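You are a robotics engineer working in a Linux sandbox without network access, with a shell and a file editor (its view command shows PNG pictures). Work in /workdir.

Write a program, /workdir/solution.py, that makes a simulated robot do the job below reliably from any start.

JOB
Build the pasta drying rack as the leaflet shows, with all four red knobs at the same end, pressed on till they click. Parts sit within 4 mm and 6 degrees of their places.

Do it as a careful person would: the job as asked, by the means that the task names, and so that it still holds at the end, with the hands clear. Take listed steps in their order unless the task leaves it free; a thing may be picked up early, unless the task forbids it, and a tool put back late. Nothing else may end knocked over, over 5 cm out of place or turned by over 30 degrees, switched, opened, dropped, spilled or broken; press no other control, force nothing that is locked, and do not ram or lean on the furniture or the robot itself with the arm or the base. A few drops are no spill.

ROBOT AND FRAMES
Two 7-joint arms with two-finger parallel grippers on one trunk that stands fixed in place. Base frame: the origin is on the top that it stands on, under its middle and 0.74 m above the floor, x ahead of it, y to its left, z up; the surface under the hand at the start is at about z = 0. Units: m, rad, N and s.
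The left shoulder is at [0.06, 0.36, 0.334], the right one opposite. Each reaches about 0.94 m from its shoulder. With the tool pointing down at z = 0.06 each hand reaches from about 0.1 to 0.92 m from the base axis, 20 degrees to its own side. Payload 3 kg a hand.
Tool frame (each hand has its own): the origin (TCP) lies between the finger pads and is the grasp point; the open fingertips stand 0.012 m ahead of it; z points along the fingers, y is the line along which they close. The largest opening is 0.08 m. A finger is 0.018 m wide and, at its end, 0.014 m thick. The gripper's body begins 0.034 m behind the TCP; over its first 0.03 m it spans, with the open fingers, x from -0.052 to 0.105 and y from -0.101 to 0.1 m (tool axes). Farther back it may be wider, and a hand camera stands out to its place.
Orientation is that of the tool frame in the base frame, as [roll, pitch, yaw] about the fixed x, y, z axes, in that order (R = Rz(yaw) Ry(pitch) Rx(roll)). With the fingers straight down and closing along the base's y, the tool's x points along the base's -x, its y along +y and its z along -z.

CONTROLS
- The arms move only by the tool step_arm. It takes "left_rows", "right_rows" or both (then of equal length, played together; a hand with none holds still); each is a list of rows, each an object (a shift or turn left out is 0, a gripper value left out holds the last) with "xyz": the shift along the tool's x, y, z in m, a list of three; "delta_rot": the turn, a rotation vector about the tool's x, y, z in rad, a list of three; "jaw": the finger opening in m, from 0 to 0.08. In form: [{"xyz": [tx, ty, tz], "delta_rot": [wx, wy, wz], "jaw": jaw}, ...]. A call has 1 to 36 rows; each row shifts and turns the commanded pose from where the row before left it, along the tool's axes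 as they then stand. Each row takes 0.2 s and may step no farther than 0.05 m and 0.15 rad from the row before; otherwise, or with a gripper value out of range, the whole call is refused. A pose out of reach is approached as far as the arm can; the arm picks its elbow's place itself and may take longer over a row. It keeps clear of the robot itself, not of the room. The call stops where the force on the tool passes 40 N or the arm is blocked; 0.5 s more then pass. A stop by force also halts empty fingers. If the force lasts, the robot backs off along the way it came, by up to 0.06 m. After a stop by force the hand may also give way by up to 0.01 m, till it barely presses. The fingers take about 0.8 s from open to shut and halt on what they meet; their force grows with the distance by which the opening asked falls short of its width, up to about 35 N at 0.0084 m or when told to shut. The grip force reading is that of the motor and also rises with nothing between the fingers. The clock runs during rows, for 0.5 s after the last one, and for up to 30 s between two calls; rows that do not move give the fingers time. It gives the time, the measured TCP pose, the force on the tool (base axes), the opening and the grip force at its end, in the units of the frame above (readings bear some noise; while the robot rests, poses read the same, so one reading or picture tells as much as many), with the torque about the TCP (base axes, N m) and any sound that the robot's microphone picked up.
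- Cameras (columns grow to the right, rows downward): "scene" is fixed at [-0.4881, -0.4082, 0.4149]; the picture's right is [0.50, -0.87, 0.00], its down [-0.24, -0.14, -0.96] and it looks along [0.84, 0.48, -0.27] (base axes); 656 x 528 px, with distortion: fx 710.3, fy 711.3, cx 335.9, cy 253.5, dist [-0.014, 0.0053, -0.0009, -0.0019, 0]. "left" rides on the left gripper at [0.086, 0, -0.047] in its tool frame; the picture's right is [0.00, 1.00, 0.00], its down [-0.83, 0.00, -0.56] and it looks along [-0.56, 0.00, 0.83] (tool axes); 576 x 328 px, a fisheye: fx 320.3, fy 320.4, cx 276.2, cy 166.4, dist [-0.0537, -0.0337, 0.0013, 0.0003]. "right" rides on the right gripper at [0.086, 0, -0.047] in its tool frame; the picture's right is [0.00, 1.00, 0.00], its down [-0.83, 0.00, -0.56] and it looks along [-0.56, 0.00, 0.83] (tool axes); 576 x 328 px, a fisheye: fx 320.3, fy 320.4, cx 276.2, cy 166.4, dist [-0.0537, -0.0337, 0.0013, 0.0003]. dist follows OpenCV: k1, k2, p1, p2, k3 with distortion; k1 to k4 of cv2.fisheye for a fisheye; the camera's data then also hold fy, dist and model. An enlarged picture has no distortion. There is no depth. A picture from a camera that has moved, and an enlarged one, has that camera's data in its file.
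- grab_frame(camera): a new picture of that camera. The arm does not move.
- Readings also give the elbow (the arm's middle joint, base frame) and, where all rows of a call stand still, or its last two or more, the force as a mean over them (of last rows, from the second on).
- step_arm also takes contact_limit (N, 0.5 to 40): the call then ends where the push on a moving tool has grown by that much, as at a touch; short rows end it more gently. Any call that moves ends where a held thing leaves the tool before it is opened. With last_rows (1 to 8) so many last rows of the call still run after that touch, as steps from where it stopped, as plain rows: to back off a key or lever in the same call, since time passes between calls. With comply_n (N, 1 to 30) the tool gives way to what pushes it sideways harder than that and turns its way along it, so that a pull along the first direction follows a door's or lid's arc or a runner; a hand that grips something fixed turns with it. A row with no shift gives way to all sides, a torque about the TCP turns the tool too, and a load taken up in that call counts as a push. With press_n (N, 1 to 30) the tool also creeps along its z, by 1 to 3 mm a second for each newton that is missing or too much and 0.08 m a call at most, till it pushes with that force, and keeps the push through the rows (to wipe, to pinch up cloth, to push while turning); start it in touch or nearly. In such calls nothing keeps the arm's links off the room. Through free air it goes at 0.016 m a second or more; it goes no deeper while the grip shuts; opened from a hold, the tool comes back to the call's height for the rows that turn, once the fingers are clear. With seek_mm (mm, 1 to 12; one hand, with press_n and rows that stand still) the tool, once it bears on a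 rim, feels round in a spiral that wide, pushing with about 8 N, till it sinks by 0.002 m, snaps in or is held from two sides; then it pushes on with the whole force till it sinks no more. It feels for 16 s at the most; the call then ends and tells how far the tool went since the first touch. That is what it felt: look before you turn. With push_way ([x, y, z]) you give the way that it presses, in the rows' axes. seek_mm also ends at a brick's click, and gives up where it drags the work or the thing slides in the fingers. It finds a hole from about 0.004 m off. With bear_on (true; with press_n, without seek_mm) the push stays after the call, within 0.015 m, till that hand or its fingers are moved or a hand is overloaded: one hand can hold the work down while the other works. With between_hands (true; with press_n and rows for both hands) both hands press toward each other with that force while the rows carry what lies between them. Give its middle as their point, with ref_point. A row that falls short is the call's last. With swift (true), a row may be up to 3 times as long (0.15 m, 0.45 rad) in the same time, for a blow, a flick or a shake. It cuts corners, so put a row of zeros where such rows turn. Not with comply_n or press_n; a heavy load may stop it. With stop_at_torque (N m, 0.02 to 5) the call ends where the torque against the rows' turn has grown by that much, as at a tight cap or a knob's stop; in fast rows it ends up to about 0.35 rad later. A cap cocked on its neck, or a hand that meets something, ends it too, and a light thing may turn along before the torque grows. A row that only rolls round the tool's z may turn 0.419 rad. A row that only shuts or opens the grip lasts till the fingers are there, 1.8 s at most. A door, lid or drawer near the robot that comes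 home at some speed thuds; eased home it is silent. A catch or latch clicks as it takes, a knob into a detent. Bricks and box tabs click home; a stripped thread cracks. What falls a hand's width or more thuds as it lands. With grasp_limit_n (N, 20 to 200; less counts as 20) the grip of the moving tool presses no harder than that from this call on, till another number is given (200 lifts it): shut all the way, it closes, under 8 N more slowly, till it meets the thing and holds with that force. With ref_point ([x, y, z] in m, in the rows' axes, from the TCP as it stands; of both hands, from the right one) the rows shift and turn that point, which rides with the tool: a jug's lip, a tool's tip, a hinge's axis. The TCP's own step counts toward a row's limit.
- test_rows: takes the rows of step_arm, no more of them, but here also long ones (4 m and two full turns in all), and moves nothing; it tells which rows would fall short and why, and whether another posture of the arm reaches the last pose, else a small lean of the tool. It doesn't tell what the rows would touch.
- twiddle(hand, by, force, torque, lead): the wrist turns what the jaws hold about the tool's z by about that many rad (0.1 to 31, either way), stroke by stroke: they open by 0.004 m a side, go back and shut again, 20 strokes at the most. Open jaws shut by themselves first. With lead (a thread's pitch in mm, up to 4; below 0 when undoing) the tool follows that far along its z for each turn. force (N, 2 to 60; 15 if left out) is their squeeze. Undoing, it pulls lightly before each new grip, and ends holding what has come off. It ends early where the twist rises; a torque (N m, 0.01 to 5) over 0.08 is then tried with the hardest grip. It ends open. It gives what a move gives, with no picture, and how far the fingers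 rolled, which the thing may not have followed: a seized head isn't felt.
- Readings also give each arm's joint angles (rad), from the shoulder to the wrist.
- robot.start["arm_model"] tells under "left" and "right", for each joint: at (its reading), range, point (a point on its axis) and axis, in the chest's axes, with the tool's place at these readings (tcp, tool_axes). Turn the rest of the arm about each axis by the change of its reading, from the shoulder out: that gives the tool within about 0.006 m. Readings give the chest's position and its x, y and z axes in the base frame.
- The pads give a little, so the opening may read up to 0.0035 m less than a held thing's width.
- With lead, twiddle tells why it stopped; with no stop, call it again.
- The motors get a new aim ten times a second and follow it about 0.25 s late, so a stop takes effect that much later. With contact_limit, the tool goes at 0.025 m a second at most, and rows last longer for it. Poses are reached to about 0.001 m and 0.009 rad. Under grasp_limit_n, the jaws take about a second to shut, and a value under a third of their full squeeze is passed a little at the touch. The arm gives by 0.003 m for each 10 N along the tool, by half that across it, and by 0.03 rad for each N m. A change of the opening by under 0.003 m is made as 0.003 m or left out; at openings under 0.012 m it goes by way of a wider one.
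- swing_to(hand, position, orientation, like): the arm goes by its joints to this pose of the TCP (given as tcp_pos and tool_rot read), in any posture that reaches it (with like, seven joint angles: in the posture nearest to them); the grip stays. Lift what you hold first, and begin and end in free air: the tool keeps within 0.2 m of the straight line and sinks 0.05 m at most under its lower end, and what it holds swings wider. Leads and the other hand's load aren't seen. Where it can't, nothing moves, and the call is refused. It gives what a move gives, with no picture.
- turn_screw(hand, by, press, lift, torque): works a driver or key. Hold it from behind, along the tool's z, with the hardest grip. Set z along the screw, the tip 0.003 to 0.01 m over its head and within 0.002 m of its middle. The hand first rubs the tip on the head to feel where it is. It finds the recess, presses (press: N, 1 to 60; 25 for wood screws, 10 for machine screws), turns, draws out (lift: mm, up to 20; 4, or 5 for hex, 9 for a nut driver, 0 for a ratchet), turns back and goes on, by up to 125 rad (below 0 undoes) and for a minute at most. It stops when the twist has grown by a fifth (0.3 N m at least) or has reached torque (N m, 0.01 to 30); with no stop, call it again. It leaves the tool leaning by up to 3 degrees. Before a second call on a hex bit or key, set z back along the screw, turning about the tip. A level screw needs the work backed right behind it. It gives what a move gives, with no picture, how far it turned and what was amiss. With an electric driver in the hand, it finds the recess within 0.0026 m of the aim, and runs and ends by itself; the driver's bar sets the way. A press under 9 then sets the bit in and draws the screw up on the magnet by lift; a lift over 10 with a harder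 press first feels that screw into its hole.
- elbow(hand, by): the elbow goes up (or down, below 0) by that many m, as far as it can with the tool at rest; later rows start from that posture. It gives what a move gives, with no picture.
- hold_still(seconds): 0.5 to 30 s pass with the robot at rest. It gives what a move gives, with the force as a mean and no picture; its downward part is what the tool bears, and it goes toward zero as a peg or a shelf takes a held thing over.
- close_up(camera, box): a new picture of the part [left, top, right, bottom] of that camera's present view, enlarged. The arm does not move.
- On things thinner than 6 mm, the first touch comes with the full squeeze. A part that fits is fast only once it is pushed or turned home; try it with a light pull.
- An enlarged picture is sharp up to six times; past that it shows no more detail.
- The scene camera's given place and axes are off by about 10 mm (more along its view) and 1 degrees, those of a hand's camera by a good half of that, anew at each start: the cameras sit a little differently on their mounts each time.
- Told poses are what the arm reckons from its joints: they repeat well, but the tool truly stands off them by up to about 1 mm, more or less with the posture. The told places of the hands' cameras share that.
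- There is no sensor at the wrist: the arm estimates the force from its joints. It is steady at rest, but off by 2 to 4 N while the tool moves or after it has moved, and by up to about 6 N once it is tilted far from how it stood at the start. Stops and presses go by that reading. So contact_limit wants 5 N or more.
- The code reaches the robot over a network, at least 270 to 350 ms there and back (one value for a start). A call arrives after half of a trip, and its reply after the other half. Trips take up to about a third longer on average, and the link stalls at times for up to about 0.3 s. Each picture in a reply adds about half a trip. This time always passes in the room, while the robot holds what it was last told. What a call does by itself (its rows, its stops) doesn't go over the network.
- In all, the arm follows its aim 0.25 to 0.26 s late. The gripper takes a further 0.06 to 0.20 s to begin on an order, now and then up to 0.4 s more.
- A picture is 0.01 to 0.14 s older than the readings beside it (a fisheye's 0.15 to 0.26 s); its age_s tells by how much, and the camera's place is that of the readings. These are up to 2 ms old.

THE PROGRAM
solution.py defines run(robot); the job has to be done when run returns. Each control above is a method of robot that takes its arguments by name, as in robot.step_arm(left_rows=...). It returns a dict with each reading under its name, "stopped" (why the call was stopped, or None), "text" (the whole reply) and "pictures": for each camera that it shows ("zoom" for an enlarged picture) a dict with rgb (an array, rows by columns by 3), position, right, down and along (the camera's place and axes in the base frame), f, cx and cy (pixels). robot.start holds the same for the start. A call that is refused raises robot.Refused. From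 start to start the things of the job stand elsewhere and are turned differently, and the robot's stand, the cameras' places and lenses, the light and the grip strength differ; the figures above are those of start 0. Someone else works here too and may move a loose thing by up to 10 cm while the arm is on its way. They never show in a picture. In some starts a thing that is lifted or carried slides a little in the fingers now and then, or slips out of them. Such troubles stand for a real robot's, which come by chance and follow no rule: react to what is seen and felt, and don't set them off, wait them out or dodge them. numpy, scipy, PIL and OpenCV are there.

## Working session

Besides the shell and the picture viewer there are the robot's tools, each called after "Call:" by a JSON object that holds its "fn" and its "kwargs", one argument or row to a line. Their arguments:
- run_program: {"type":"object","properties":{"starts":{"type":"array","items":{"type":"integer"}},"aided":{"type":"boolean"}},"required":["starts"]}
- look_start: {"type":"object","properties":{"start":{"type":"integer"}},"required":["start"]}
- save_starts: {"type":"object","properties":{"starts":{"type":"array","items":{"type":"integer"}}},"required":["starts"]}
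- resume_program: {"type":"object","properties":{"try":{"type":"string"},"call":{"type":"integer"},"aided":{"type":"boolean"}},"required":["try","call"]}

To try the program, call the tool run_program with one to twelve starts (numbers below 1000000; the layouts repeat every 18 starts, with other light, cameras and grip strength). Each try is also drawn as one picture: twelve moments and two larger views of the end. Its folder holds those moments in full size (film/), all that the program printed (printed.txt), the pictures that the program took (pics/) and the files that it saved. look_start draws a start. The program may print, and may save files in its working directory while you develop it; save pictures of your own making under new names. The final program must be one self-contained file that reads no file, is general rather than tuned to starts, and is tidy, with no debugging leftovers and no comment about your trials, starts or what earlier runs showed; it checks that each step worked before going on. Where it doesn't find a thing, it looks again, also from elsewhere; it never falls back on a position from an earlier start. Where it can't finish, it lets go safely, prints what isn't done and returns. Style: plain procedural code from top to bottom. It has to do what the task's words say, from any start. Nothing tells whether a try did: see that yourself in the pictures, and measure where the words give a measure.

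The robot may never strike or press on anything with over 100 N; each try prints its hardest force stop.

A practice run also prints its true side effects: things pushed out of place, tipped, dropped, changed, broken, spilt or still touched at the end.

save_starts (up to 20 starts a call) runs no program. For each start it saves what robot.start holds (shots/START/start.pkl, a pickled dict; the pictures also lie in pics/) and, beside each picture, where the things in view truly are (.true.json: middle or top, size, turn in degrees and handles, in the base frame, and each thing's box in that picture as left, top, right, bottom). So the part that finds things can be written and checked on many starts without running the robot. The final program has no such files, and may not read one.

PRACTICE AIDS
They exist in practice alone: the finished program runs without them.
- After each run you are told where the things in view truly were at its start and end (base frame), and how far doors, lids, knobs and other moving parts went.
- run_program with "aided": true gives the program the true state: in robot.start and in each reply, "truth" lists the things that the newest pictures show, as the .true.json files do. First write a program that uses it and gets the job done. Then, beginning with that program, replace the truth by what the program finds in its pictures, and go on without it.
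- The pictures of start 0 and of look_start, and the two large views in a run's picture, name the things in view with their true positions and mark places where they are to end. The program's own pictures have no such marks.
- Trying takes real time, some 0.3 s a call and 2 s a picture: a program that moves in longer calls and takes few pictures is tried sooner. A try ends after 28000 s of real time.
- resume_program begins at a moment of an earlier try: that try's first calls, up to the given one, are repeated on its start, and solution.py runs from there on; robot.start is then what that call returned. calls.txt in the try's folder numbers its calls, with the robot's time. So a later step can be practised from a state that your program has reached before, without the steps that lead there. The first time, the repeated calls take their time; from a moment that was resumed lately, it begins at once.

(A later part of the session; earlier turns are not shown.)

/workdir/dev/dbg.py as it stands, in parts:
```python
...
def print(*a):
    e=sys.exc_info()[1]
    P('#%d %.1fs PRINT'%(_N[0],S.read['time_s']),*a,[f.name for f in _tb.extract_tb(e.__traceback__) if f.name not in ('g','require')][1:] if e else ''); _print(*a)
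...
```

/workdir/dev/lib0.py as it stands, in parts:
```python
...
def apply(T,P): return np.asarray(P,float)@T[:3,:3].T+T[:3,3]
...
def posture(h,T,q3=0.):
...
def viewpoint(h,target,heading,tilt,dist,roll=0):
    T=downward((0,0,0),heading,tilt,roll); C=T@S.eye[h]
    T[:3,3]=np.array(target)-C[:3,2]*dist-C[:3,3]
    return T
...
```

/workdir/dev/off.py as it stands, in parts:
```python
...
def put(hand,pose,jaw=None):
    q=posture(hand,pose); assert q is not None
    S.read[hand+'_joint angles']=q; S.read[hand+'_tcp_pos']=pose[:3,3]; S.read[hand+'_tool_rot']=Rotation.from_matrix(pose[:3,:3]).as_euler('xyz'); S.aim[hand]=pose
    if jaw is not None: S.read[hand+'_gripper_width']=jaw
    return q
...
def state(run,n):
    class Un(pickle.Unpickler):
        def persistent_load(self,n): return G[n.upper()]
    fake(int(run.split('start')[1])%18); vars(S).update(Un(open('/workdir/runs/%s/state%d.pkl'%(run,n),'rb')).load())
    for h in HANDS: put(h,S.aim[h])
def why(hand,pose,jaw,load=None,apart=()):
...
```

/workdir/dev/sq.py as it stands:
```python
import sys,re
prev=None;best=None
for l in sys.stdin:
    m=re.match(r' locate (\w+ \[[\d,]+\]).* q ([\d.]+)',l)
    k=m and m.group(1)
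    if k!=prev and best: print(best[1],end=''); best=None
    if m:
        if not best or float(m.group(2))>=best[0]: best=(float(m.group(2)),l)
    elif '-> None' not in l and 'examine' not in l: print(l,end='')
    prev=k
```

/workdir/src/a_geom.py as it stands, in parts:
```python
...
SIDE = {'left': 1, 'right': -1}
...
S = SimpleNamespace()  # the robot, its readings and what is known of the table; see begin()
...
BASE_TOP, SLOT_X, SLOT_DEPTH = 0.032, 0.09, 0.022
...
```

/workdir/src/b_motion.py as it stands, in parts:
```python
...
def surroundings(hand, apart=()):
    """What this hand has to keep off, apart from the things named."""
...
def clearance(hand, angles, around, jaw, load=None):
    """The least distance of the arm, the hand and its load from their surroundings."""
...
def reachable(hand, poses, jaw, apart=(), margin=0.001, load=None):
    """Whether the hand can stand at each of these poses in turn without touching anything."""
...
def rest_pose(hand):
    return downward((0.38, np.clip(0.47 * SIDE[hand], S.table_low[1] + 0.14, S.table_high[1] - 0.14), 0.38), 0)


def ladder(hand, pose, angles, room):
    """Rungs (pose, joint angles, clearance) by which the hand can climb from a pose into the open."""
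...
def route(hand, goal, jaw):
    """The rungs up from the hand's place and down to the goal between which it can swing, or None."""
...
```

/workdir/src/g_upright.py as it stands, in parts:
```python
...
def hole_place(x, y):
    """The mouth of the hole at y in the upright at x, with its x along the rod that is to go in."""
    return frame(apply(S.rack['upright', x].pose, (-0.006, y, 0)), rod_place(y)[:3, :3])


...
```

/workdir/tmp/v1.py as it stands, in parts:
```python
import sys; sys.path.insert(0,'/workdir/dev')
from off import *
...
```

View /workdir/runs/030_start82/film.png

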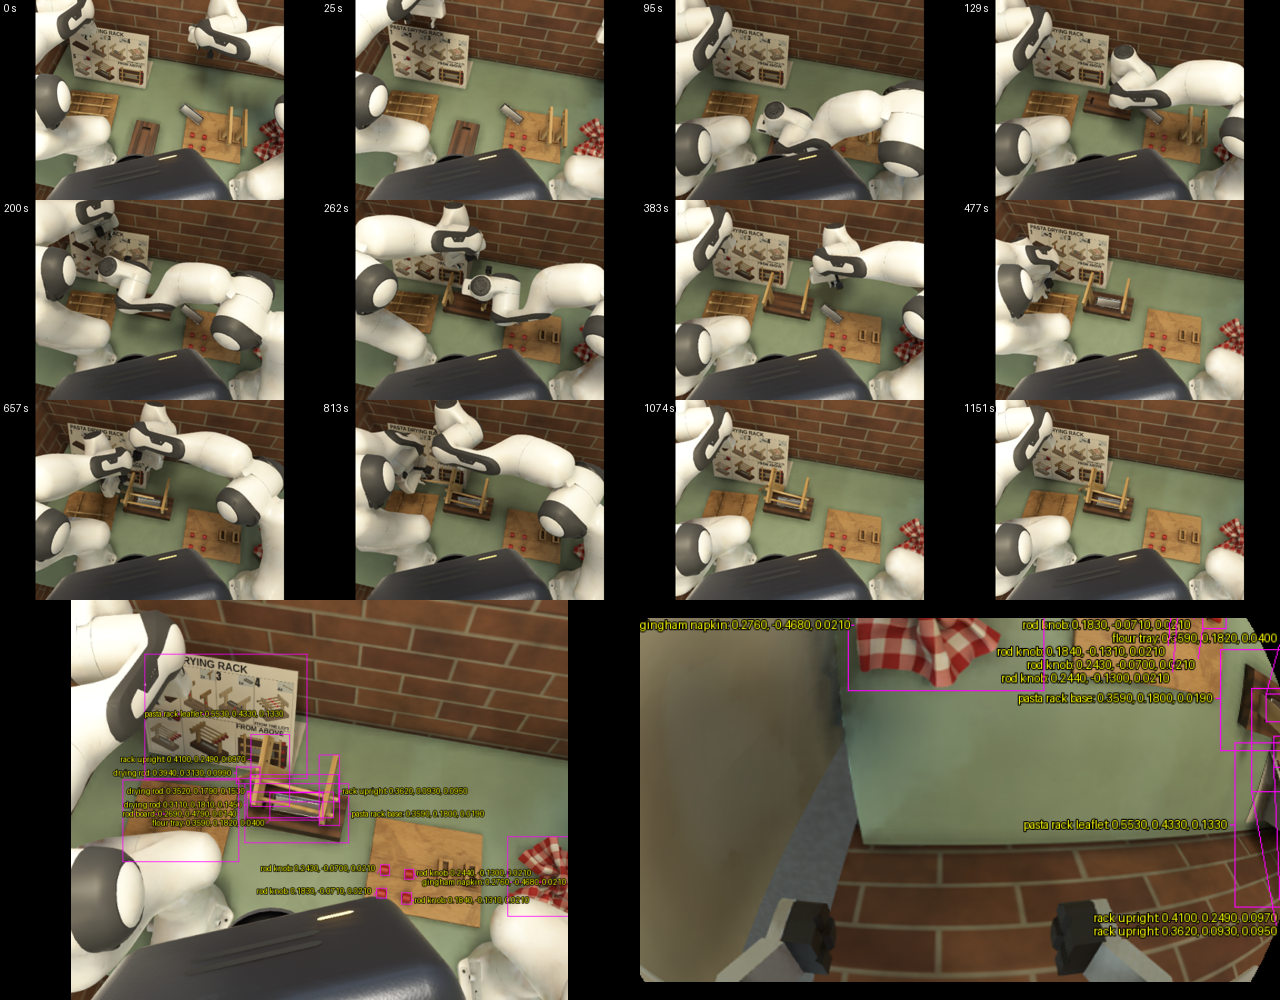

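```bash
cd /workdir && cat > tmp/a.py <<'X'
import sys; sys.path.insert(0,'/workdir/dev')
from off import *
state('030_start82',311)
put('left',rest_pose('left'))
middle=apply(hole_place(-SLOT_X,.022),(-.008,0,0)); hand='right'
print(S.table_high,S.table_low,'rest',posture(hand,rest_pose(hand)))
for turned, elevation in product(range(-60, 61, 15), (25, 40, 55, 70)):
  for far in (.25,.32,.4):
    put('right',rest_pose('right'))
    pose=viewpoint(hand, middle, turned - 90 * SIDE[hand], elevation, far)
    if not reachable(hand,[pose],.034,margin=.03): continue
    q=put(hand,pose,.034)
    r=route(hand,rest_pose(hand),.034)
    if r is None:
        e=posture(hand,rest_pose(hand)); around=surroundings(hand)
        up=ladder(hand,pose,q,lambda a:clearance(hand,a,around,.034))
        w=min(np.linspace(up[-1][1],e,20),key=lambda a:clearance(hand,a,around,.034))
        print(turned,elevation,far,pose[:3,3],q,len(up),why(hand,w,.034))
X
python3 tmp/a.py; for s in 75 79 78; do ./t 030_start$s set_base 9 200 | grep -A1 "step_arm"; done
```

```text
[0.674 0.79  2.   ] [-2.    -0.606  0.   ] rest [-0.32  -0.704 -0.     2.592 -0.     1.254 -0.32 ]
45 25 0.32 [0.518 0.149 0.282] [ 0.747  0.476 -0.007  1.556  0.442  1.166 -1.804] 8 {'to_bounds': (-32.7, [251, 0], (930, 6))}
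45 40 0.25 [0.452 0.216 0.288] [ 0.928  0.479 -0.002  1.527  0.226  1.118 -1.528] 8 {'to_bounds': (3.9, [0, 0], (930, 6))}
45 40 0.32 [0.49  0.178 0.333] [ 0.848  0.433 -0.004  1.479  0.218  1.226 -1.585] 6 {'to_bounds': (-17.3, [0, 0], (930, 6))}
45 40 0.4 [0.533 0.134 0.384] [ 0.755  0.418 -0.005  1.367  0.21   1.368 -1.649] 5 {'to_bounds': (-37.8, [251, 0], (930, 6))}
45 55 0.25 [0.423 0.245 0.317] [ 1.022  0.505 -0.     1.398  0.039  1.229 -1.347] 7 {'to_bounds': (-3.4, [0, 0], (930, 6))}
45 55 0.32 [0.451 0.216 0.374] [ 0.965  0.459 -0.001  1.323  0.038  1.352 -1.4  ] 5 {'to_bounds': (-26.5, [0, 0], (930, 6))}
45 55 0.4 [0.483 0.184 0.44 ] [ 0.899  0.454 -0.001  1.164  0.038  1.52  -1.46 ] 3 {'to_bounds': (-17.7, [0, 0], (930, 6))}
60 40 0.25 [0.467 0.236 0.288] [ 0.921  0.611  0.001  1.304  0.212  1.26  -1.764] 8 {'to_bounds': (-16.8, [0, 0], (930, 6))}
60 40 0.32 [0.513 0.209 0.333] [ 0.845  0.637  0.001  1.143  0.202  1.406 -1.81 ] 7 {'to_bounds': (-7.3, [0, 0], (930, 6))}
60 55 0.4 [0.506 0.214 0.44 ] [ 0.899  0.702  0.     0.757  0.037  1.689 -1.714] 4 {'to_bounds': (-0.3, [0, 0], (930, 6))}
 #45 103.2s step_arm ['stopped in row 8 (right hand): the held thing left the tool'] r F[0.4 0.5 0.5] M[-0.2,0.09,0.07] p[239.8,9.2,50.1] w29.9
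 #45 103.2s move [right,T[370.0,35.0,50.3][-180.0,0.0,-90.0]] -> False
 #45 102.3s step_arm ['stopped in row 1 (right hand): the held thing left the tool'] r F[-1.2 0.6 0.8] M[-0.07,-0.02,0.04] p[257.0,34.4,60.0] w0.0
 #45 102.3s move [right,T[410.0,70.0,60.3][-180.0,0.0,-90.0]] -> False
 #45 105.2s step_arm ['stopped in row 9 (right hand): the held thing left the tool'] r F[-1.8 -1.5 0.2] M[0.02,-0.2,0.04] p[299.7,106.9,50.7] w12.6
 #45 105.2s move [right,T[370.0,110.0,50.3][-180.0,0.0,-90.0]] -> False
```

```bash
cd /workdir && grep -B3 -A0 "could not be carried\|not to be made\|met something\|knob slipped" runs/030_start85/trace.txt runs/030_start75/trace.txt -h | python3 dev/sq.py | cut -c1-250; grep -h "best knob" runs/030*/trace.txt | awk '{z=$7+0; print (z>100?"held":"loose"), $NF}' | sort | awk '{a[$1]=a[$1]" "$2} END{for(k in a) print k, substr(a[k],1,80)}'
```

```text
     REFUSED swing_to swing_to was refused (it found no way there; nothing moved)
  #442 1028.7s swing [left,[206.7, -160.1, 0.1, 2774.0, 1.0, 529.5, -1361.8]] -> False
  #442 1028.7s travel [left,T[435.4, 281.5, 161.8][-179.9, 0.0, 90.2]] -> False
#442 1028.7s PRINT Setback: the rod could not be carried over. ['fit_rod', 'thread_rod', 'carry']
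--
     locate upright [110, 111] T[370.3, 92.4, 159.8][0.0, 1.5, -89.8] d [ 0.1 -0.1  0.1  0.2 -1.3 -0.1] q 0.83
     best rod [110, 111] T[434.9, 320.2, 149.0][0.1, 21.3, -89.6] d [  7.5   0.2 -11.7   0.4 374.5   0. ] q 0.32
#486 1125.9s PRINT Setback: the rod is not to be made out in the fingers. ['fit_rod', 'thread_rod', 'enter_hole', 'sight', 'refit_held']
--
#507 1189.0s > lay_fingers [left,rodT[304.1, 98.3, 159.6][0.0, -0.1, -89.8],T[304.5, 116.9, 159.8][0.0, -0.0, -89.8]]
     #511 1201.0s step_arm ["stopped in row 8 (left hand): the force on the tool changed by as much as was asked; the commanded pose now lies on the row's line, as far along as the tool got"] l F[-1.8  3.8  2.4] M[-0.34, -0.46, -0.27] p[304.3, 132.0,
  #511 1201.0s move [left,T[304.5, 125.9, 162.8][180.0, 0.0, 90.2]] -> False
#511 1201.0s PRINT Setback: the left fingers met something. ['fit_rod', 'lay_fingers']
--
     locate knob [171] T[237.7, -271.3, 20.3][0.0, 0.0, -85.1] d [-0.3  0.3  0.1  0.  -0.   0. ] q 0.93
     #844 1948.9s step_arm ['stopped in row 7 (left hand): the held thing left the tool'] l F[-0.1  3.3  1.1] M[-0.33, -0.33, -0.17] p[287.3, -266.8, 49.1] w0.0
  #844 1948.9s move [left,T[287.5, -267.0, 49.1][-180.0, -20.0, -175.1]] -> False
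#844 1948.9s PRINT Setback: the knob slipped out of the fingers. ['fit_knob', 'slip_knob_on', 'fetch', 'rehandle', 'pick', 'check_grip']
--
     locate knob [122] T[181.4, 40.2, 10.9][0.0, -0.1, -90.2] d [ 0.   0.1 -0.1  0.   0.  -0.7] q 0.96
     #567 1243.3s step_arm ['stopped in row 7 (right hand): the held thing left the tool'] r F[0.2 1.4 0.1] M[-0.21, 0.0, -0.04] p[181.5, 38.2, 62.5] w0.0
  #567 1243.3s move [right,T[181.4, 38.2, 68.9][-180.0, -0.1, -90.2]] -> False
#567 1243.3s PRINT Setback: the knob slipped out of the fingers. ['fit_knob', 'slip_knob_on', 'fetch', 'pick', 'check_grip']
--
     REFUSED swing_to swing_to was refused (it found no way there; nothing moved)
  #614 1382.2s swing [left,[1306.1, -170.0, -8.1, 2227.4, -239.2, 1751.7, -91.2]] -> False
  #614 1382.2s travel [left,T[179.5, 37.2, 71.5][168.8, -39.1, 102.2]] -> False
#614 1382.2s PRINT Setback: the knob could not be carried over. ['fit_knob', 'slip_knob_on', 'fetch', 'rehandle', 'put_down', 'carry']
--
#634 1439.7s > put_down [left,T[176.8, 64.6, 9.9][78.4, -89.9, -12.9]]
  #634 1439.7s travel [left,False] -> False
  #634 1439.7s travel [left,T[174.8, 57.0, 68.4][179.9, 20.0, -104.5]] -> False
#634 1439.7s PRINT Setback: the knob slipped out of the fingers. ['fit_knob', 'slip_knob_on', 'fetch', 'put_back', 'put_down', 'carry', 'check_grip']
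loose  0.64 0.72 0.72 0.73 0.80 0.81 0.84 0.84 0.85 0.85 0.85 0.86 0.86 0.86 0.86 0.86
held  0.70 0.71 0.72 0.74 0.75 0.75 0.76 0.76 0.76 0.77 0.77 0.77 0.77 0.77 0.77 0.77
```

```bash
cd /workdir && ./t 030_start85 "fit_rod \[0.066" 62 200 'find_rack\|locate upright'; ./t 030_start75 "#567" 40 170 'find_rack\|inspect' | sed -n 3,26p
```

```text
== 030_start85
#394 914.2s > fit_rod [0.066]
 inspect 97 b[370.8,5.5,31.8]0.69 u[-84.6,-0.4]0.78 u[90.3,-0.3]0.76 r[-97.5,-66.7]0.93 r[-97.5,-22.9]0.90 r[-91.5,21.2]0.71
#399 923.8s > lay_fingers [left,
#403 936.2s > lay_fingers [left,
#407 942.4s > lay_fingers [left,
 best rod [98,99] T[258.6,393.6,26.9][0.0,0.1,-92.5] d [0.1 0. 0. 0. 2.1 -0.4] q 0.77
 locate rod [98,99] T[258.7,394.0,27.1][0.0,0.1,-92.5] d [-0.4 0.1 0.2 0. -0.4 0.4] q 0.80
#417 968.2s > pick [right,rodT[258.7,394.0,27.1][-0.0,0.1,-92.5],[T[185.0,-0.0,2.0][180.0,0.0,180.0],0.01,0.019,[0.0,0
 locate rod [100] T[258.2,394.0,27.1][-0.0,0.1,-92.5] d [0.1 -0.5 0. -0. -0.2 -1.3] q 0.97
#424 986.4s > put_down [right,T[407.5,388.6,27.2][-0.0,0.1,-92.3]]
 best rod [101,102] T[409.2,388.6,27.1][-0.0,0.1,-92.5] d [-0.1 0. 0.4 -0.1 1.7 -0.2] q 0.88
 locate rod [101,102] T[409.2,388.6,27.1][-0.0,0.1,-92.5] d [-0. -0. -0. -0. 0.1 0.1] q 0.87
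#434 1013.3s > pick [left,rodT[409.2,388.6,27.1][0.0,0.1,-92.5],[T[56.0,-0.3,2.0][170.0,0.0,180.0],0.01,0.019,[0.0,0.0,
 locate rod [103] T[408.6,389.1,27.2][-0.0,0.1,-92.5] d [-0.4 -0.6 0.1 -0. 0.1 0. ] q 0.88
 REFUSED swing_to swing_to was refused (it found no way there; nothing moved)
 #442 1028.7s swing [left,[206.7,-160.1,0.1,2774.0,1.0,529.5,-1361.8]] -> False
 #442 1028.7s travel [left,T[435.4,281.5,161.8][-179.9,0.0,90.2]] -> False
#442 1028.7s PRINT Setback: the rod could not be carried over. ['fit_rod','thread_rod','carry']
 inspect 107 b[370.9,5.5,31.9]0.59 u[-84.9,-0.4]0.71 u[90.2,-0.2]0.72 r[-96.5,-67.1]0.68 r[-96.2,-23.0]0.75 r[-95.0,20.9]0.75
#455 1064.7s > fit_rod [0.066]
 inspect 109 b[370.8,5.4,32.0]0.59 u[-84.8,-0.4]0.70 u[90.2,-0.3]0.72 r[-96.5,-67.0]0.74 r[-96.1,-23.0]0.75 r[-95.0,21.0]0.77
#461 1082.2s > lay_fingers [left,
 #465 1093.9s step_arm l F[-2.5 8. 4. ] M[-0.44,-0.35,-0.18] p[303.9,127.2,162.8] w9.1
#466 1095.3s > lay_fingers [left,
#472 1104.1s > lay_fingers [left,
 best rod [110,111] T[434.9,320.2,149.0][0.1,21.3,-89.6] d [7.5 0.2 -11.7 0.4 374.5 0. ] q 0.32
#486 1125.9s PRINT Setback: the rod is not to be made out in the fingers. ['fit_rod','thread_rod','enter_hole','sight','refit_held']
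 inspect 115 b[370.8,5.5,31.8]0.75 u[-87.0,-0.1]0.70 u[86.8,-0.4]0.80 r[-93.4,-66.6]0.80 r[-93.4,-22.9]0.80 r[-93.4,21.2]0.78
#501 1171.4s > fit_rod [0.066]
 inspect 117 b[371.1,5.2,31.8]0.75 u[-87.0,-0.2]0.69 u[86.8,-0.4]0.81 r[-93.4,-66.7]0.79 r[-93.4,-22.9]0.78 r[-93.5,21.1]0.79
#507 1189.0s > lay_fingers [left,
 #511 1201.0s step_arm ["stopped in row 8 (left hand): ] l F[-1.8 3.8 
 #511 1201.0s move [left,T[304.5,125.9,162.8][180.0,0.0,90.2]] -> False
#511 1201.0s PRINT Setback: the left fingers met something. ['fit_rod','lay_fingers']
#513 1203.8s > put_down [left,T[408.6,389.1,27.2][10.0,0.1,-92.5]]
 #517 1212.6s step_arm ["stopped in row 9 (left hand): ] l F[-0.8 0. 0
 #517 1212.6s move [left,T[405.9,332.9,29.0][170.1,-0.1,87.5]] -> False
 inspect 121 b[370.8,4.8,31.6]0.76 u[-84.7,-0.1]0.73 u[88.1,-0.5]0.81 r[-91.2,-66.6]0.87 r[-91.2,-22.8]0.90 r[-91.2,21.1]0.82
#531 1253.0s > fit_rod [0.066]
 inspect 123 b[370.7,4.7,32.0]0.67 u[-84.8,-0.1]0.72 u[87.9,-0.5]0.82 r[-91.2,-66.4]0.89 r[-91.2,-22.7]0.91 r[-91.2,21.1]0.84
#537 1271.1s > lay_fingers [left,
#541 1283.5s > lay_fingers [left,
#545 1289.7s > lay_fingers [left,
 best rod [124,125] T[411.5,383.0,26.0][-0.0,-2.6,-97.2] d [0.1 0. 0.1 -0. -45.4 -0.1] q 0.80
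 locate rod [124,125] T[411.5,383.2,25.9][-0.0,-2.7,-97.2] d [-0.2 -0. -0.1 -0. -1.6 0.6] q 0.83
#554 1309.2s > pick [left,rodT[411.5,383.2,25.9][0.0,-2.7,-97.2],[T[56.0,0.3,-2.0][170.0,0.0,180.0],0.01,0.019,[0.0,0.0
 locate rod [126] T[410.9,384.2,26.0][-0.0,-2.7,-97.1] d [-0.9 -0.7 0.1 0. -0.1 0.6] q 0.92
 best rod [127,128] T[434.4,327.1,158.4][0.1,-0.3,-90.0] d [0. -0.3 -0.5 0. -1.5 -2.8] q 0.86
 steer True [-0.4,0.8,-0.4] [-0.4,0.0,0.6] [1.7 1.5 1.1]
 steer True [-1.3,-0.3,0.2] [-1.3,-0.4,-0.2] [1.3 1.5 0.8]
#582 1366.5s > find_threaded [0.066]
 best rod [130,131] T[435.8,170.9,162.4][0.0,2.3,-89.8] d [1.6 -0.2 2.4 0. 43.2 1.1] q 0.76
 best rod [130,131] T[435.8,170.9,162.4][0.0,2.3,-89.7] d [20. -0. 0. -0. 0.1 0.2] q 0.76
 locate rod [132] T[435.8,170.2,162.4][0.0,2.3,-89.7] d [0.7 -0. 0.1 0. -0.6 0.4] q 0.97
 best rod [133,134] T[435.7,155.8,160.6][-0.1,0.0,-89.5] d [-0.6 0.3 -0.3 0. 0.6 1.7] q 0.83
 steer True [-0.2,0.4,0.6] [-0.2,0.7,0.5] [-0.3 0.6 -0.8]
 steer True [-0.6,-0.8,0.0] [-0.6,-0.8,0.1] [0.2 0.7 0.4]
#611 1420.8s > fit_knob [-0.066]
 inspect 137 b[370.7,4.8,31.8]0.65 u[-84.8,0.3]0.70 u[90.1,-0.1]0.85 r[-91.4,-66.0]0.89 r[-91.4,-22.3]0.87 r[-91.8,21.6]0.83 r[-95.6,65.5]0.86
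 best knob [138,139] T[292.3,-206.7,20.3][0.0,-0.0,-85.1] d [0.2 0. 3.6 0.2 -0. -0.3] q 0.90
 locate knob [138,139] T[292.3,-206.7,20.5][-0.0,0.0,-85.2] d [-0. 0. 0.2 -0.6 0.8 -1.4] q 0.91
 #567 1243.3s move [right,T[181.4,38.2,68.9][-180.0,-0.1,-90.2]] -> False
#567 1243.3s PRINT Setback: the knob slipped out of the fingers. ['fit_knob','slip_knob_on','fetch','pick','check_grip']
#582 1284.0s > fit_knob [-0.022]
#588 1301.9s > survey [knob]
 best knob [133,134] T[176.8,64.3,10.1][-9.2,-90.0,4.8] d [-0.9 0.1 -0.2 -14.7 1.3 0.2] q 0.98
 locate knob [133,134] T[176.8,64.3,10.0][10.1,-89.9,-14.5] d [-0.1 0. 0. -0.9 0.6 -0.4] q 0.98
#605 1350.7s > pick [left,knobT[176.8,64.3,10.0][-0.0,-89.9,-14.5],[T[7.5,-7.0,0.0][90.1,0.0,-110.0],0.021,0.029,[0.0,0
 locate knob [135] T[176.8,64.6,9.9][-1.6,-89.9,-12.9] d [-0. 0.2 0.1 0.3 0. 0. ] q 1.00
#612 1380.3s > put_down [left,T[180.9,40.7,10.5][0.0,-29.9,-90.0]]
 REFUSED swing_to swing_to was refused (it found no way there; nothing moved)
 #614 1382.2s swing [left,[1306.1,-170.0,-8.1,2227.4,-239.2,1751.7,-91.2]] -> False
 #614 1382.2s travel [left,T[179.5,37.2,71.5][168.8,-39.1,102.2]] -> False
#614 1382.2s PRINT Setback: the knob could not be carried over. ['fit_knob','slip_knob_on','fetch','rehandle','put_down','carry']
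 #617 1388.8s swing_to ['heard: thud','stopped (left hand): the held thing left the tool'] l F[-0.1 1.6 2.9] M[-0.16,0.05,0.05] p[232.5,62.6,251.8] w0.0
 #617 1388.8s swing [left,[930.4,-714.9,1.0,2717.7,-16.2,1104.1,414.5]] -> False
 #617 1388.8s travel [left,T[260.9,93.7,337.1][180.0,2.2,150.0]] -> False
#628 1421.8s > fit_knob [-0.022]
#634 1439.7s > put_down [left,T[176.8,64.6,9.9][78.4,-89.9,-12.9]]
 #634 1439.7s travel [left,False] -> False
 #634 1439.7s travel [left,T[174.8,57.0,68.4][179.9,20.0,-104.5]] -> False
#634 1439.7s PRINT Setback: the knob slipped out of the fingers. ['fit_knob','slip_knob_on','fetch','put_back','put_down','carry','check_grip']
#648 1482.6s > fit_knob [-0.022]
#654 1500.7s > survey [knob]
 best knob [156,157] T[246.1,72.8,10.0][175.9,89.8,173.2] d [0.6 0.1 0.1 -9.2 3.6 0.9] q 0.72
```

```bash
cd /workdir && wc -l src/*.py && cat src/a_geom.py src/b_motion.py
```

```text
  218 src/a_geom.py
  246 src/b_motion.py
  220 src/c_vision.py
  217 src/d_find.py
  299 src/e_handle.py
   68 src/f_base.py
  272 src/g_upright.py
   20 src/y_begin.py
   80 src/z_run.py
 1640 total
"""Builds the pasta drying rack in the leaflet's order: base, uprights, tray, rods, knobs.

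Parts are found with the hand cameras by fitting models of their edges. The right hand sets
the base, the uprights, the tray and the knobs; the left hand threads the rods. While one hand
fits a part, the other one watches or backs it.

Poses are 4 x 4 matrices in the robot's base frame; angles in arguments are in degrees.
"""
from contextlib import suppress
from itertools import islice, product
from types import SimpleNamespace

import cv2
import numpy as np
from numpy.linalg import inv, norm
from scipy.ndimage import gaussian_filter1d
from scipy.spatial.distance import cdist
from scipy.spatial.transform import Rotation

HANDS = ('left', 'right')
OTHER = {'left': 'right', 'right': 'left'}
SIDE = {'left': 1, 'right': -1}
OPEN = 0.08

S = SimpleNamespace()  # the robot, its readings and what is known of the table; see begin()


class Setback(Exception):
    """A step did not go as it should."""


def require(condition, trouble):
    if not condition:
        raise Setback(trouble)


# ---------------------------------------------------------------- geometry

def frame(origin=(0, 0, 0), axes=np.eye(3)):
    pose = np.eye(4)
    pose[:3, :3], pose[:3, 3] = axes, origin
    return pose


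def shift(x=0., y=0., z=0.):
    return frame((x, y, z))


def rotation(vector):
    return cv2.Rodrigues(np.array(vector, float))[0]


def turn(axis, degrees):
    return frame(axes=rotation(np.eye(3)['xyz'.index(axis)] * np.radians(degrees)))


def twist(six):
    return frame(six[:3], rotation(six[3:6]))


def gap(a, b):
    """The shift and the rotation vector that lead from pose a to pose b."""
    return np.r_[b[:3, 3] - a[:3, 3], cv2.Rodrigues(b[:3, :3] @ a[:3, :3].T)[0].ravel()]


def apply(pose, points):
    return np.asarray(points, float) @ pose[:3, :3].T + pose[:3, 3]


def unit(vectors):
    return vectors / np.maximum(norm(vectors, axis=-1, keepdims=True), 1e-12)


def yaw_of(pose):
    return np.degrees(np.arctan2(-pose[0, 1], pose[1, 1]))


def level(origin, yaw):
    return frame(origin) @ turn('z', yaw)


def downward(origin, heading, tilt=0., roll=0.):
    """A tool pose with the fingers down and the camera looking toward heading.

    tilt leans the wrist toward the heading, roll leans it to the right of the heading.
    """
    return level(origin, heading) @ turn('x', roll) @ turn('y', 180 + tilt)


def between(a, b, share):
    way = gap(a, b) * share
    return frame(a[:3, 3] + way[:3], rotation(way[3:]) @ a[:3, :3])


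# ---------------------------------------------------------------- models of the parts
# An edge sample is a row: point, tangent, the normals of the two faces that meet there, and
# a radius for the outline of a cylinder. A block is a box given by two opposite corners.

def line(a, b, face=(0, 0, 0), other=(0, 0, 0), radius=0., every=0.003, inset=0.0015):
    a, b = np.array(a, float), np.array(b, float)
    length, way = norm(b - a), unit(b - a)
    along = np.linspace(inset, length - inset, max(3, int(length / every)))
    return np.c_[a + along[:, None] * way, np.tile(np.r_[way, face, other, radius], (len(along), 1))]


def circle(x, radius, facing, y=0., hole=False, count=24):
    angle = np.arange(count) * 2 * np.pi / count
    out = np.c_[0 * angle, np.cos(angle), np.sin(angle)]
    face = np.tile([facing, 0, 0], (count, 1))
    return np.c_[(x, y, 0) + radius * out, np.cross([1, 0, 0], out), face, face if hole else out, 0 * angle]


def barrel(start, end, radius, every):
    return np.vstack([line((start, 0, 0), (end, 0, 0), radius=r, every=every) for r in (radius, -radius)])


def block_edges(block, every=0.003, inset=0.0015):
    corner, axis, lines = np.array(block, float), np.eye(3), []
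    for i, s, t in product(range(3), (0, 1), (0, 1)):
        j, k = (i + 1) % 3, (i + 2) % 3
        foot = axis[j] * corner[s, j] + axis[k] * corner[t, k]
        lines.append(line(foot + axis[i] * corner[0, i], foot + axis[i] * corner[1, i],
                          axis[j] * (2 * s - 1), axis[k] * (2 * t - 1), every=every, inset=inset))
    return np.vstack(lines)


def skin(blocks, every=0.013):
    """Points spread over the faces of blocks."""
    points = []
    for low, high in np.array(blocks):
        ticks = [np.linspace(a, b, 2 + int((b - a) / every)) for a, b in zip(low, high)]
        grid = np.array(list(product(*ticks)))
        points.append(grid[((grid == low) | (grid == high)).any(1)])
    return np.vstack(points)


def model(name, blocks, edges, hides=False, glossy=False, every=0.013):
    """A shape. One that hides is taken to block the view; of a glossy one only the colour is trusted."""
    blocks = np.array(blocks)
    low, high = blocks.min((0, 1)), blocks.max((0, 1))
    return SimpleNamespace(name=name, blocks=blocks, edges=np.vstack(edges), hides=hides, glossy=glossy,
                           skin=skin(blocks, every), middle=(low + high) / 2, radius=norm(high - low) / 2,
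                           core=skin(0.6 * blocks + 0.4 * blocks.mean(1, keepdims=True), every / 2))


# The base's origin is the middle of its top; x runs along it, from the heads to the knobs.
BASE_TOP, SLOT_X, SLOT_DEPTH = 0.032, 0.09, 0.022
SLAB = ((-0.1248, -0.0598, -BASE_TOP), (0.1248, 0.0598, -0.0002))
BASE = model('base', [SLAB], [block_edges(SLAB, 0.004)]
             + [line((x + d, -0.02, -0.0002), (x + d, 0.02, -0.0002))
                for x in (-SLOT_X, SLOT_X) for d in (-0.0068, 0.0068)], hides=True)

# An upright's origin is the middle of its row of holes; x runs through them.
HOLES, POST = (-0.066, -0.022, 0.022, 0.066), 0.15
BAR = ((-0.006, -0.085, -0.018), (0.006, 0.085, 0.018))
LEG = ((-0.006, -0.02, -POST + 0.0003), (0.006, 0.02, -0.018))
T_EDGES = np.vstack([block_edges(BAR), block_edges(LEG)])
UPRIGHT = model('upright', [BAR, LEG],
                [T_EDGES[(abs(T_EDGES[:, 2] + 0.018) > 1e-4) | (abs(T_EDGES[:, 1]) > 0.021)]]
                + [circle(0.006 * s, 0.0055, s, y, True, 16) for s in (-1, 1) for y in HOLES], hides=True)

# The tray's origin is the middle of its underside.
TRAY_HEIGHT = 0.016
PAN = ((-0.065, -0.025, 0.0005), (0.065, 0.025, TRAY_HEIGHT - 0.0005))
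RIM = [(0.0647 * x, 0.0247 * y, 0.0151) for x, y in ((1, 1), (-1, 1), (-1, -1), (1, -1))]
TRAY = model('tray', [PAN], [line(RIM[i - 1], RIM[i], inset=0.007) for i in range(4)], glossy=True)

# A rod's origin is the shoulder under its head; x runs to its tip.
SHAFT, HEAD = 0.206, 0.016
ROD = model('rod', [((0, -0.005, -0.005), (SHAFT, 0.005, 0.005)), ((-HEAD, -0.009, -0.009), (0, 0.009, 0.009))],
            [barrel(0.004, SHAFT - 0.002, 0.005, 0.003), barrel(0.003 - HEAD, 0, 0.0093, 0.001),
             circle(0, 0.0093, 1), circle(-HEAD, 0.0063, -1), circle(SHAFT, 0.003, 1, count=16)])

# A knob's origin is its middle; x runs from its mouth to its closed end.
KNOB_HALF, KNOB_RADIUS = 0.01, 0.011
KNOB = model('knob', [((-KNOB_HALF, -0.01, -0.01), (KNOB_HALF, 0.01, 0.01))],
             [barrel(-KNOB_HALF, 0.007, KNOB_RADIUS, 0.001), circle(-KNOB_HALF, KNOB_RADIUS, -1, count=48),
              circle(KNOB_HALF, 0.008, 1, count=32), circle(-KNOB_HALF, 0.006, -1, hole=True)])

# The leaflet's origin is the middle of its foot; x runs along the foot and the sheet leans toward y.
LEAFLET = model('leaflet', [((-0.21, 0.015 * i, 0), (0.21, 0.195, 0.0265 * (i + 1))) for i in range(10)],
                [line((x, 0, 0), end, every=0.006) for x in (-0.21, 0.21) for end in ((0, 0, 0), (x, 0.15, 0.265))],
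                every=0.06)

# The hand in its tool frame: palm, the boxes on its back and front, and a finger's sharp edges.
BODY = [((-0.021, -0.102, -0.1), (0.021, 0.102, -0.035)), ((-0.052, -0.018, -0.082), (-0.021, 0.018, -0.044)),
        ((0.07, -0.014, -0.082), (0.105, 0.014, -0.047)), ((0.021, -0.006, -0.1), (0.07, 0.006, -0.065)),
        ((-0.04, -0.09, -0.13), (0.04, 0.09, -0.1))]
BODY_SKIN = skin(BODY)
FINGER_LINES = 1e-3 * np.array([
    [(8.96, 9.47, 7.18), (9.23, 9.39, -7.59)], [(9.11, 14.26, 7.51), (9.33, 14.3, -7.98)],
    [(9.42, 16.23, -6.84), (10.56, 24.52, -21.03)], [(7.76, 2.24, 10.9), (8.43, 10.08, 10.5)],
    [(-6.5, 1.38, -6.18), (-6.81, 7.38, -6.2)], [(10.87, 10.79, -22.84), (10.65, 15.15, -22.58)]])


def finger_edges(opening):
    return np.vstack([line(*((ends + (0, opening / 2, 0)) * (1, side, 1)), every=0.0008, inset=0.0012)
                      for ends in FINGER_LINES for side in (-1, 1)])


def finger_blocks(opening):
    finger = np.array([((-0.009, 0, -0.008), (0.009, 0.0145, 0.011)),
                       ((-0.01, 0.008, -0.016), (0.01, 0.021, -0.008)),
                       ((-0.0105, 0.01, -0.035), (0.0105, 0.026, -0.016))]) + (0, opening / 2, 0)
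    return np.vstack([finger, np.sort(finger * (1, -1, 1), axis=1)])


def placed_blocks(items):
    """For (blocks, pose) pairs: each block's transform from the base frame, and its half size."""
    into = [inv(pose @ frame((low + high) / 2)) for blocks, pose in items for low, high in blocks]
    half = [(high - low) / 2 for blocks, pose in items for low, high in blocks]
    return np.reshape(into, (-1, 4, 4)), np.reshape(half, (-1, 1, 3))


def in_blocks(into, points):
    return points @ into[:, :3, :3].transpose(0, 2, 1) + into[:, None, :3, 3]


# ---------------------------------------------------------------- readings

def call(control, **arguments):
    try:
        reply = getattr(S.robot, control)(**arguments)
    except S.robot.Refused as refusal:
        raise Setback(f'{control} was refused ({refusal})') from refusal
    S.read.update(reply)
    S.heard += [row for row in reply['text'].split('\n') if row.startswith('heard')]
    return reply


def tool(hand):
    return frame(S.read[hand + '_tcp_pos'], Rotation.from_euler('xyz', S.read[hand + '_tool_rot']).as_matrix())


def joints(hand):
    return np.array(S.read[hand + '_joint angles'])


def opening(hand):
    return S.read[hand + '_gripper_width']


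def force(hand):
    return np.array(S.read[hand + '_wrist_force'])


def note(shape, pose, fitted=False):
    """Enters a thing in the list of what stands on the table."""
    thing = SimpleNamespace(shape=shape, pose=pose, fitted=fitted)
    S.things.append(thing)
    return thing


def enlist(thing, where):
    """Counts a thing as a fitted part of the rack."""
    thing.fitted, S.rack[thing.shape.name, where] = True, thing


def forget(thing):
    S.things = [other for other in S.things if other is not thing]


def hand_blocks(hand):
    return np.vstack([BODY, finger_blocks(opening(hand))]), tool(hand)


# ---------------------------------------------------------------- reach and clearance

def forward(hand, angles):
    """The tool's pose, and a point on each joint's axis with that axis, at these joint angles."""
    arm, pose, points, axes = S.arm[hand], S.chest, [], []
    for axis, point, angle in zip(arm.axes, arm.points, angles - arm.at):
        points.append(apply(pose, point))
        axes.append(pose[:3, :3] @ axis)
        spin = rotation(axis * angle)
        pose = pose @ frame(point - spin @ point, spin)
    return pose @ arm.tool, np.array(points), np.array(axes)


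def posture(hand, goal, angles=None):
    """Joint angles with the elbow up that reach the goal with some room to spare, or None."""
    low, high = S.arm[hand].low, S.arm[hand].high
    if angles is None:
        wrist = apply(goal, (0, 0, -0.2)) - S.arm[hand].points[0]
        bearing, heading = np.arctan2(wrist[1], wrist[0]), np.radians(yaw_of(goal))
        middle = (low[6] + high[6]) / 2
        roll = (SIDE[hand] * (heading - bearing) - middle + np.pi) % (2 * np.pi) - np.pi + middle
        angles = np.array([-SIDE[hand] * bearing, -0.3, 0, 2.3, 0, 1.1, roll])
    for step in range(40):
        pose, points, axes = forward(hand, angles)
        error = gap(pose, goal)
        if step > 8 and norm(error) < 2e-4:
            return angles if norm((points[4] - points[0])[:2]) > 0.16 or points[4][2] > 0.5 else None
        jacobian = np.vstack([np.cross(axes, pose[:3, 3] - points).T, axes.T])
        inverse = jacobian.T @ inv(jacobian @ jacobian.T + 1e-4 * np.eye(6))
        wish = np.maximum(0, low + 0.3 - angles) - np.maximum(0, angles - high + 0.3)
        wish[2] -= 0.3 * angles[2]
        change = inverse @ error + (step < 8) * (wish - inverse @ jacobian @ wish)
        angles = np.clip(angles + change * 0.4 / max(0.4, abs(change).max()), low, high)
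    return None


def arm_balls(hand, pose, points, axes):
    """Middles and radii of balls that cover an arm from its foot to the hand's flange."""
    shoulder, elbow, wrist, forearm = points[0], points[3], points[4], -SIDE[hand] * axes[4]
    links = ((shoulder * (1, 1, 0.2), shoulder, 0.08),
             (shoulder - 0.07 * axes[1], shoulder + 0.07 * axes[1], 0.065),
             (shoulder, points[2], 0.07),
             (elbow - 0.055 * axes[3], elbow + 0.055 * axes[3], 0.062),
             (wrist - 0.33 * forearm, wrist, 0.06),
             (wrist - 0.2 * forearm, wrist - 0.08 * SIDE[hand] * axes[5], 0.055),
             (apply(pose, (0, 0, -0.14)), apply(pose, (0, 0, -0.26)), 0.052))
    return np.vstack([np.linspace(a, b, 5) for a, b, _ in links]), np.repeat([link[2] for link in links], 5)


def surroundings(hand, apart=()):
    """What this hand has to keep off, apart from the things named."""
    other = OTHER[hand]
    items = [(thing.shape.blocks, thing.pose) for thing in S.things if not any(thing is a for a in apart)]
    items.append(hand_blocks(other))
    if S.held[other]:
        items.append((S.held[other].shape.blocks, tool(other) @ S.held[other].pose))
    return placed_blocks(items) + arm_balls(other, *forward(other, joints(other)))


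def clearance(hand, angles, around, jaw, load=None):
    """The least distance of the arm, the hand and its load from their surroundings."""
    into, half, other_balls, other_radii = around
    pose, points, axes = forward(hand, angles)
    balls, radii = arm_balls(hand, pose, points, axes)
    ends = [BODY_SKIN, skin(finger_blocks(jaw), 0.02)] + ([apply(load.pose, load.shape.skin)] if load else [])
    ends = apply(pose, np.vstack(ends))
    middles, sizes = np.vstack([ends, balls[15:]]), np.r_[np.zeros(len(ends)), radii[15:]]
    beyond = abs(in_blocks(into, middles)) - half
    to_things = norm(np.maximum(beyond, 0), axis=2) + np.minimum(beyond.max(2), 0) - sizes
    to_other = cdist(other_balls, middles) - other_radii[:, None] - sizes - 0.015
    to_own = cdist(balls[:10], ends) - radii[:10, None]
    to_mast = norm(middles[:, :2], axis=1) - sizes - 0.01
    to_bounds = np.c_[S.table_high - middles, middles - S.table_low] - sizes[:, None]
    return min(distances.min(initial=1) for distances in (to_things, to_other, to_own, to_mast, to_bounds))


def reachable(hand, poses, jaw, apart=(), margin=0.001, load=None):
    """Whether the hand can stand at each of these poses in turn without touching anything."""
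    around, angles = surroundings(hand, apart), None
    for pose in poses:
        angles = posture(hand, pose, angles)
        if angles is None or clearance(hand, angles, around, jaw, load) < margin:
            return False
    return True


# ---------------------------------------------------------------- moving

def rows_between(a, b, step, spin):
    way = gap(a, b)
    count = int(np.ceil(max(1, norm(way[:3]) / step, norm(way[3:]) / spin)))
    poses = [between(a, b, i / count) for i in range(count + 1)]
    steps = [gap(frame(), inv(p) @ q) for p, q in zip(poses, poses[1:])]
    return [{'xyz': six[:3].tolist(), 'delta_rot': six[3:].tolist()} for six in steps]


def move(hand, *poses, step=0.02, spin=0.13, **options):
    """Goes straight through these poses; tells whether it got to the last one."""
    rows = sum((rows_between(a, b, step, spin) for a, b in zip((S.aim[hand],) + poses, poses)), [])
    for first in range(0, len(rows), 36):
        if call('step_arm', **{hand + '_rows': rows[first:first + 36]}, **options)['stopped']:
            break
    left_over = gap(tool(hand), poses[-1])
    arrived = not S.read['stopped'] and norm(left_over[:3]) < 0.004 and norm(left_over[3:]) < 0.03
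    S.aim[hand] = poses[-1] if arrived else tool(hand)
    return arrived


def slide(hand, way, **options):
    return move(hand, frame(way) @ S.aim[hand], **options)


def slide_both(rows=1, **ways):
    call('step_arm', **{hand + '_rows': [{'xyz': (way @ S.aim[hand][:3, :3] / rows).tolist()}] * rows
                        for hand, way in ways.items()})
    S.aim = {hand: tool(hand) if S.read['stopped'] else frame(way) @ S.aim[hand] for hand, way in ways.items()}


def set_jaw(hand, width):
    call('step_arm', **{hand + '_rows': [{'jaw': width}]})
    return opening(hand)


def swing(hand, goal, angles):
    try:
        call('swing_to', hand=hand, position=goal[:3, 3].tolist(), like=angles.tolist(),
             orientation=Rotation.from_matrix(goal[:3, :3]).as_euler('xyz').tolist())
    except Setback:
        return False
    S.aim[hand] = tool(hand) if S.read['stopped'] else goal
    return not S.read['stopped']


def rest_pose(hand):
    return downward((0.38, np.clip(0.47 * SIDE[hand], S.table_low[1] + 0.14, S.table_high[1] - 0.14), 0.38), 0)


def ladder(hand, pose, angles, room):
    """Rungs (pose, joint angles, clearance) by which the hand can climb from a pose into the open."""
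    rungs = [(pose, angles, room(angles))]
    while len(rungs) < 14 and rungs[-1][0][2, 3] < 0.5:
        pose, angles, clear = rungs[-1]
        for way in ((0, 0, 1), (1, 0, 1), (-1, 0, 1), (0, -SIDE[hand], 1), (0, SIDE[hand], 1), (1, 0, 0)):
            step = frame(0.035 * unit(np.array(way))) @ pose
            bent = posture(hand, step, angles)
            if bent is not None and room(bent) > min(0.015, max(clear, rungs[0][2]) - 0.001):
                rungs.append((step, bent, room(bent)))
                break
        else:
            break
    return rungs


def route(hand, goal, jaw):
    """The rungs up from the hand's place and down to the goal between which it can swing, or None."""
    around, end = surroundings(hand), posture(hand, goal)
    if end is None:
        return None

    def room(angles):
        return clearance(hand, angles, around, jaw, S.held[hand])

    def clear(first, last):
        length = abs(last[1] - first[1]).max()
        shares = sorted(np.linspace(0, 1, 2 + int(length / 0.07))[1:-1], key=lambda share: share * 8.1 % 1)
        return all(room(first[1] + share * (last[1] - first[1])) + 0.002
                   > min(0.017, first[2] + 0.02 * length * share, last[2] + 0.02 * length * (1 - share))
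                   for share in shares)

    up, down = ladder(hand, S.aim[hand], joints(hand), room), ladder(hand, goal, end, room)
    for i, j in sorted(product(range(len(up)), range(len(down))), key=sum):
        if min(up[i][2], down[j][2]) > 0.008 and clear(up[i], down[j]):
            return up[:i + 1], down[j::-1]
    return None


def travel(hand, goal, detour=True):
    """Takes the hand through free air to the goal, by way of its rest if need be; tells whether it got there."""
    way = route(hand, goal, opening(hand))
    if way is None:
        return detour and park(hand) and travel(hand, goal, False)
    up, down = ([rung[0] for rung in rungs[1:]] for rungs in way)
    arrived = ((not up or move(hand, *up, step=0.04)) and swing(hand, *way[1][0][:2])
               and (not down or move(hand, *down)))
    S.haven[hand] = S.aim[hand]
    return arrived


def park(hand):
    """Takes a hand to its rest, after the other one if that is in the way; tells whether it got there."""
    def go(which):
        rest = rest_pose(which)
        return norm(gap(tool(which), rest)) < 0.03 or (
            reachable(which, [rest], opening(which), load=S.held[which]) and travel(which, rest, False))

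    return go(hand) or (go(OTHER[hand]) and go(hand))
```

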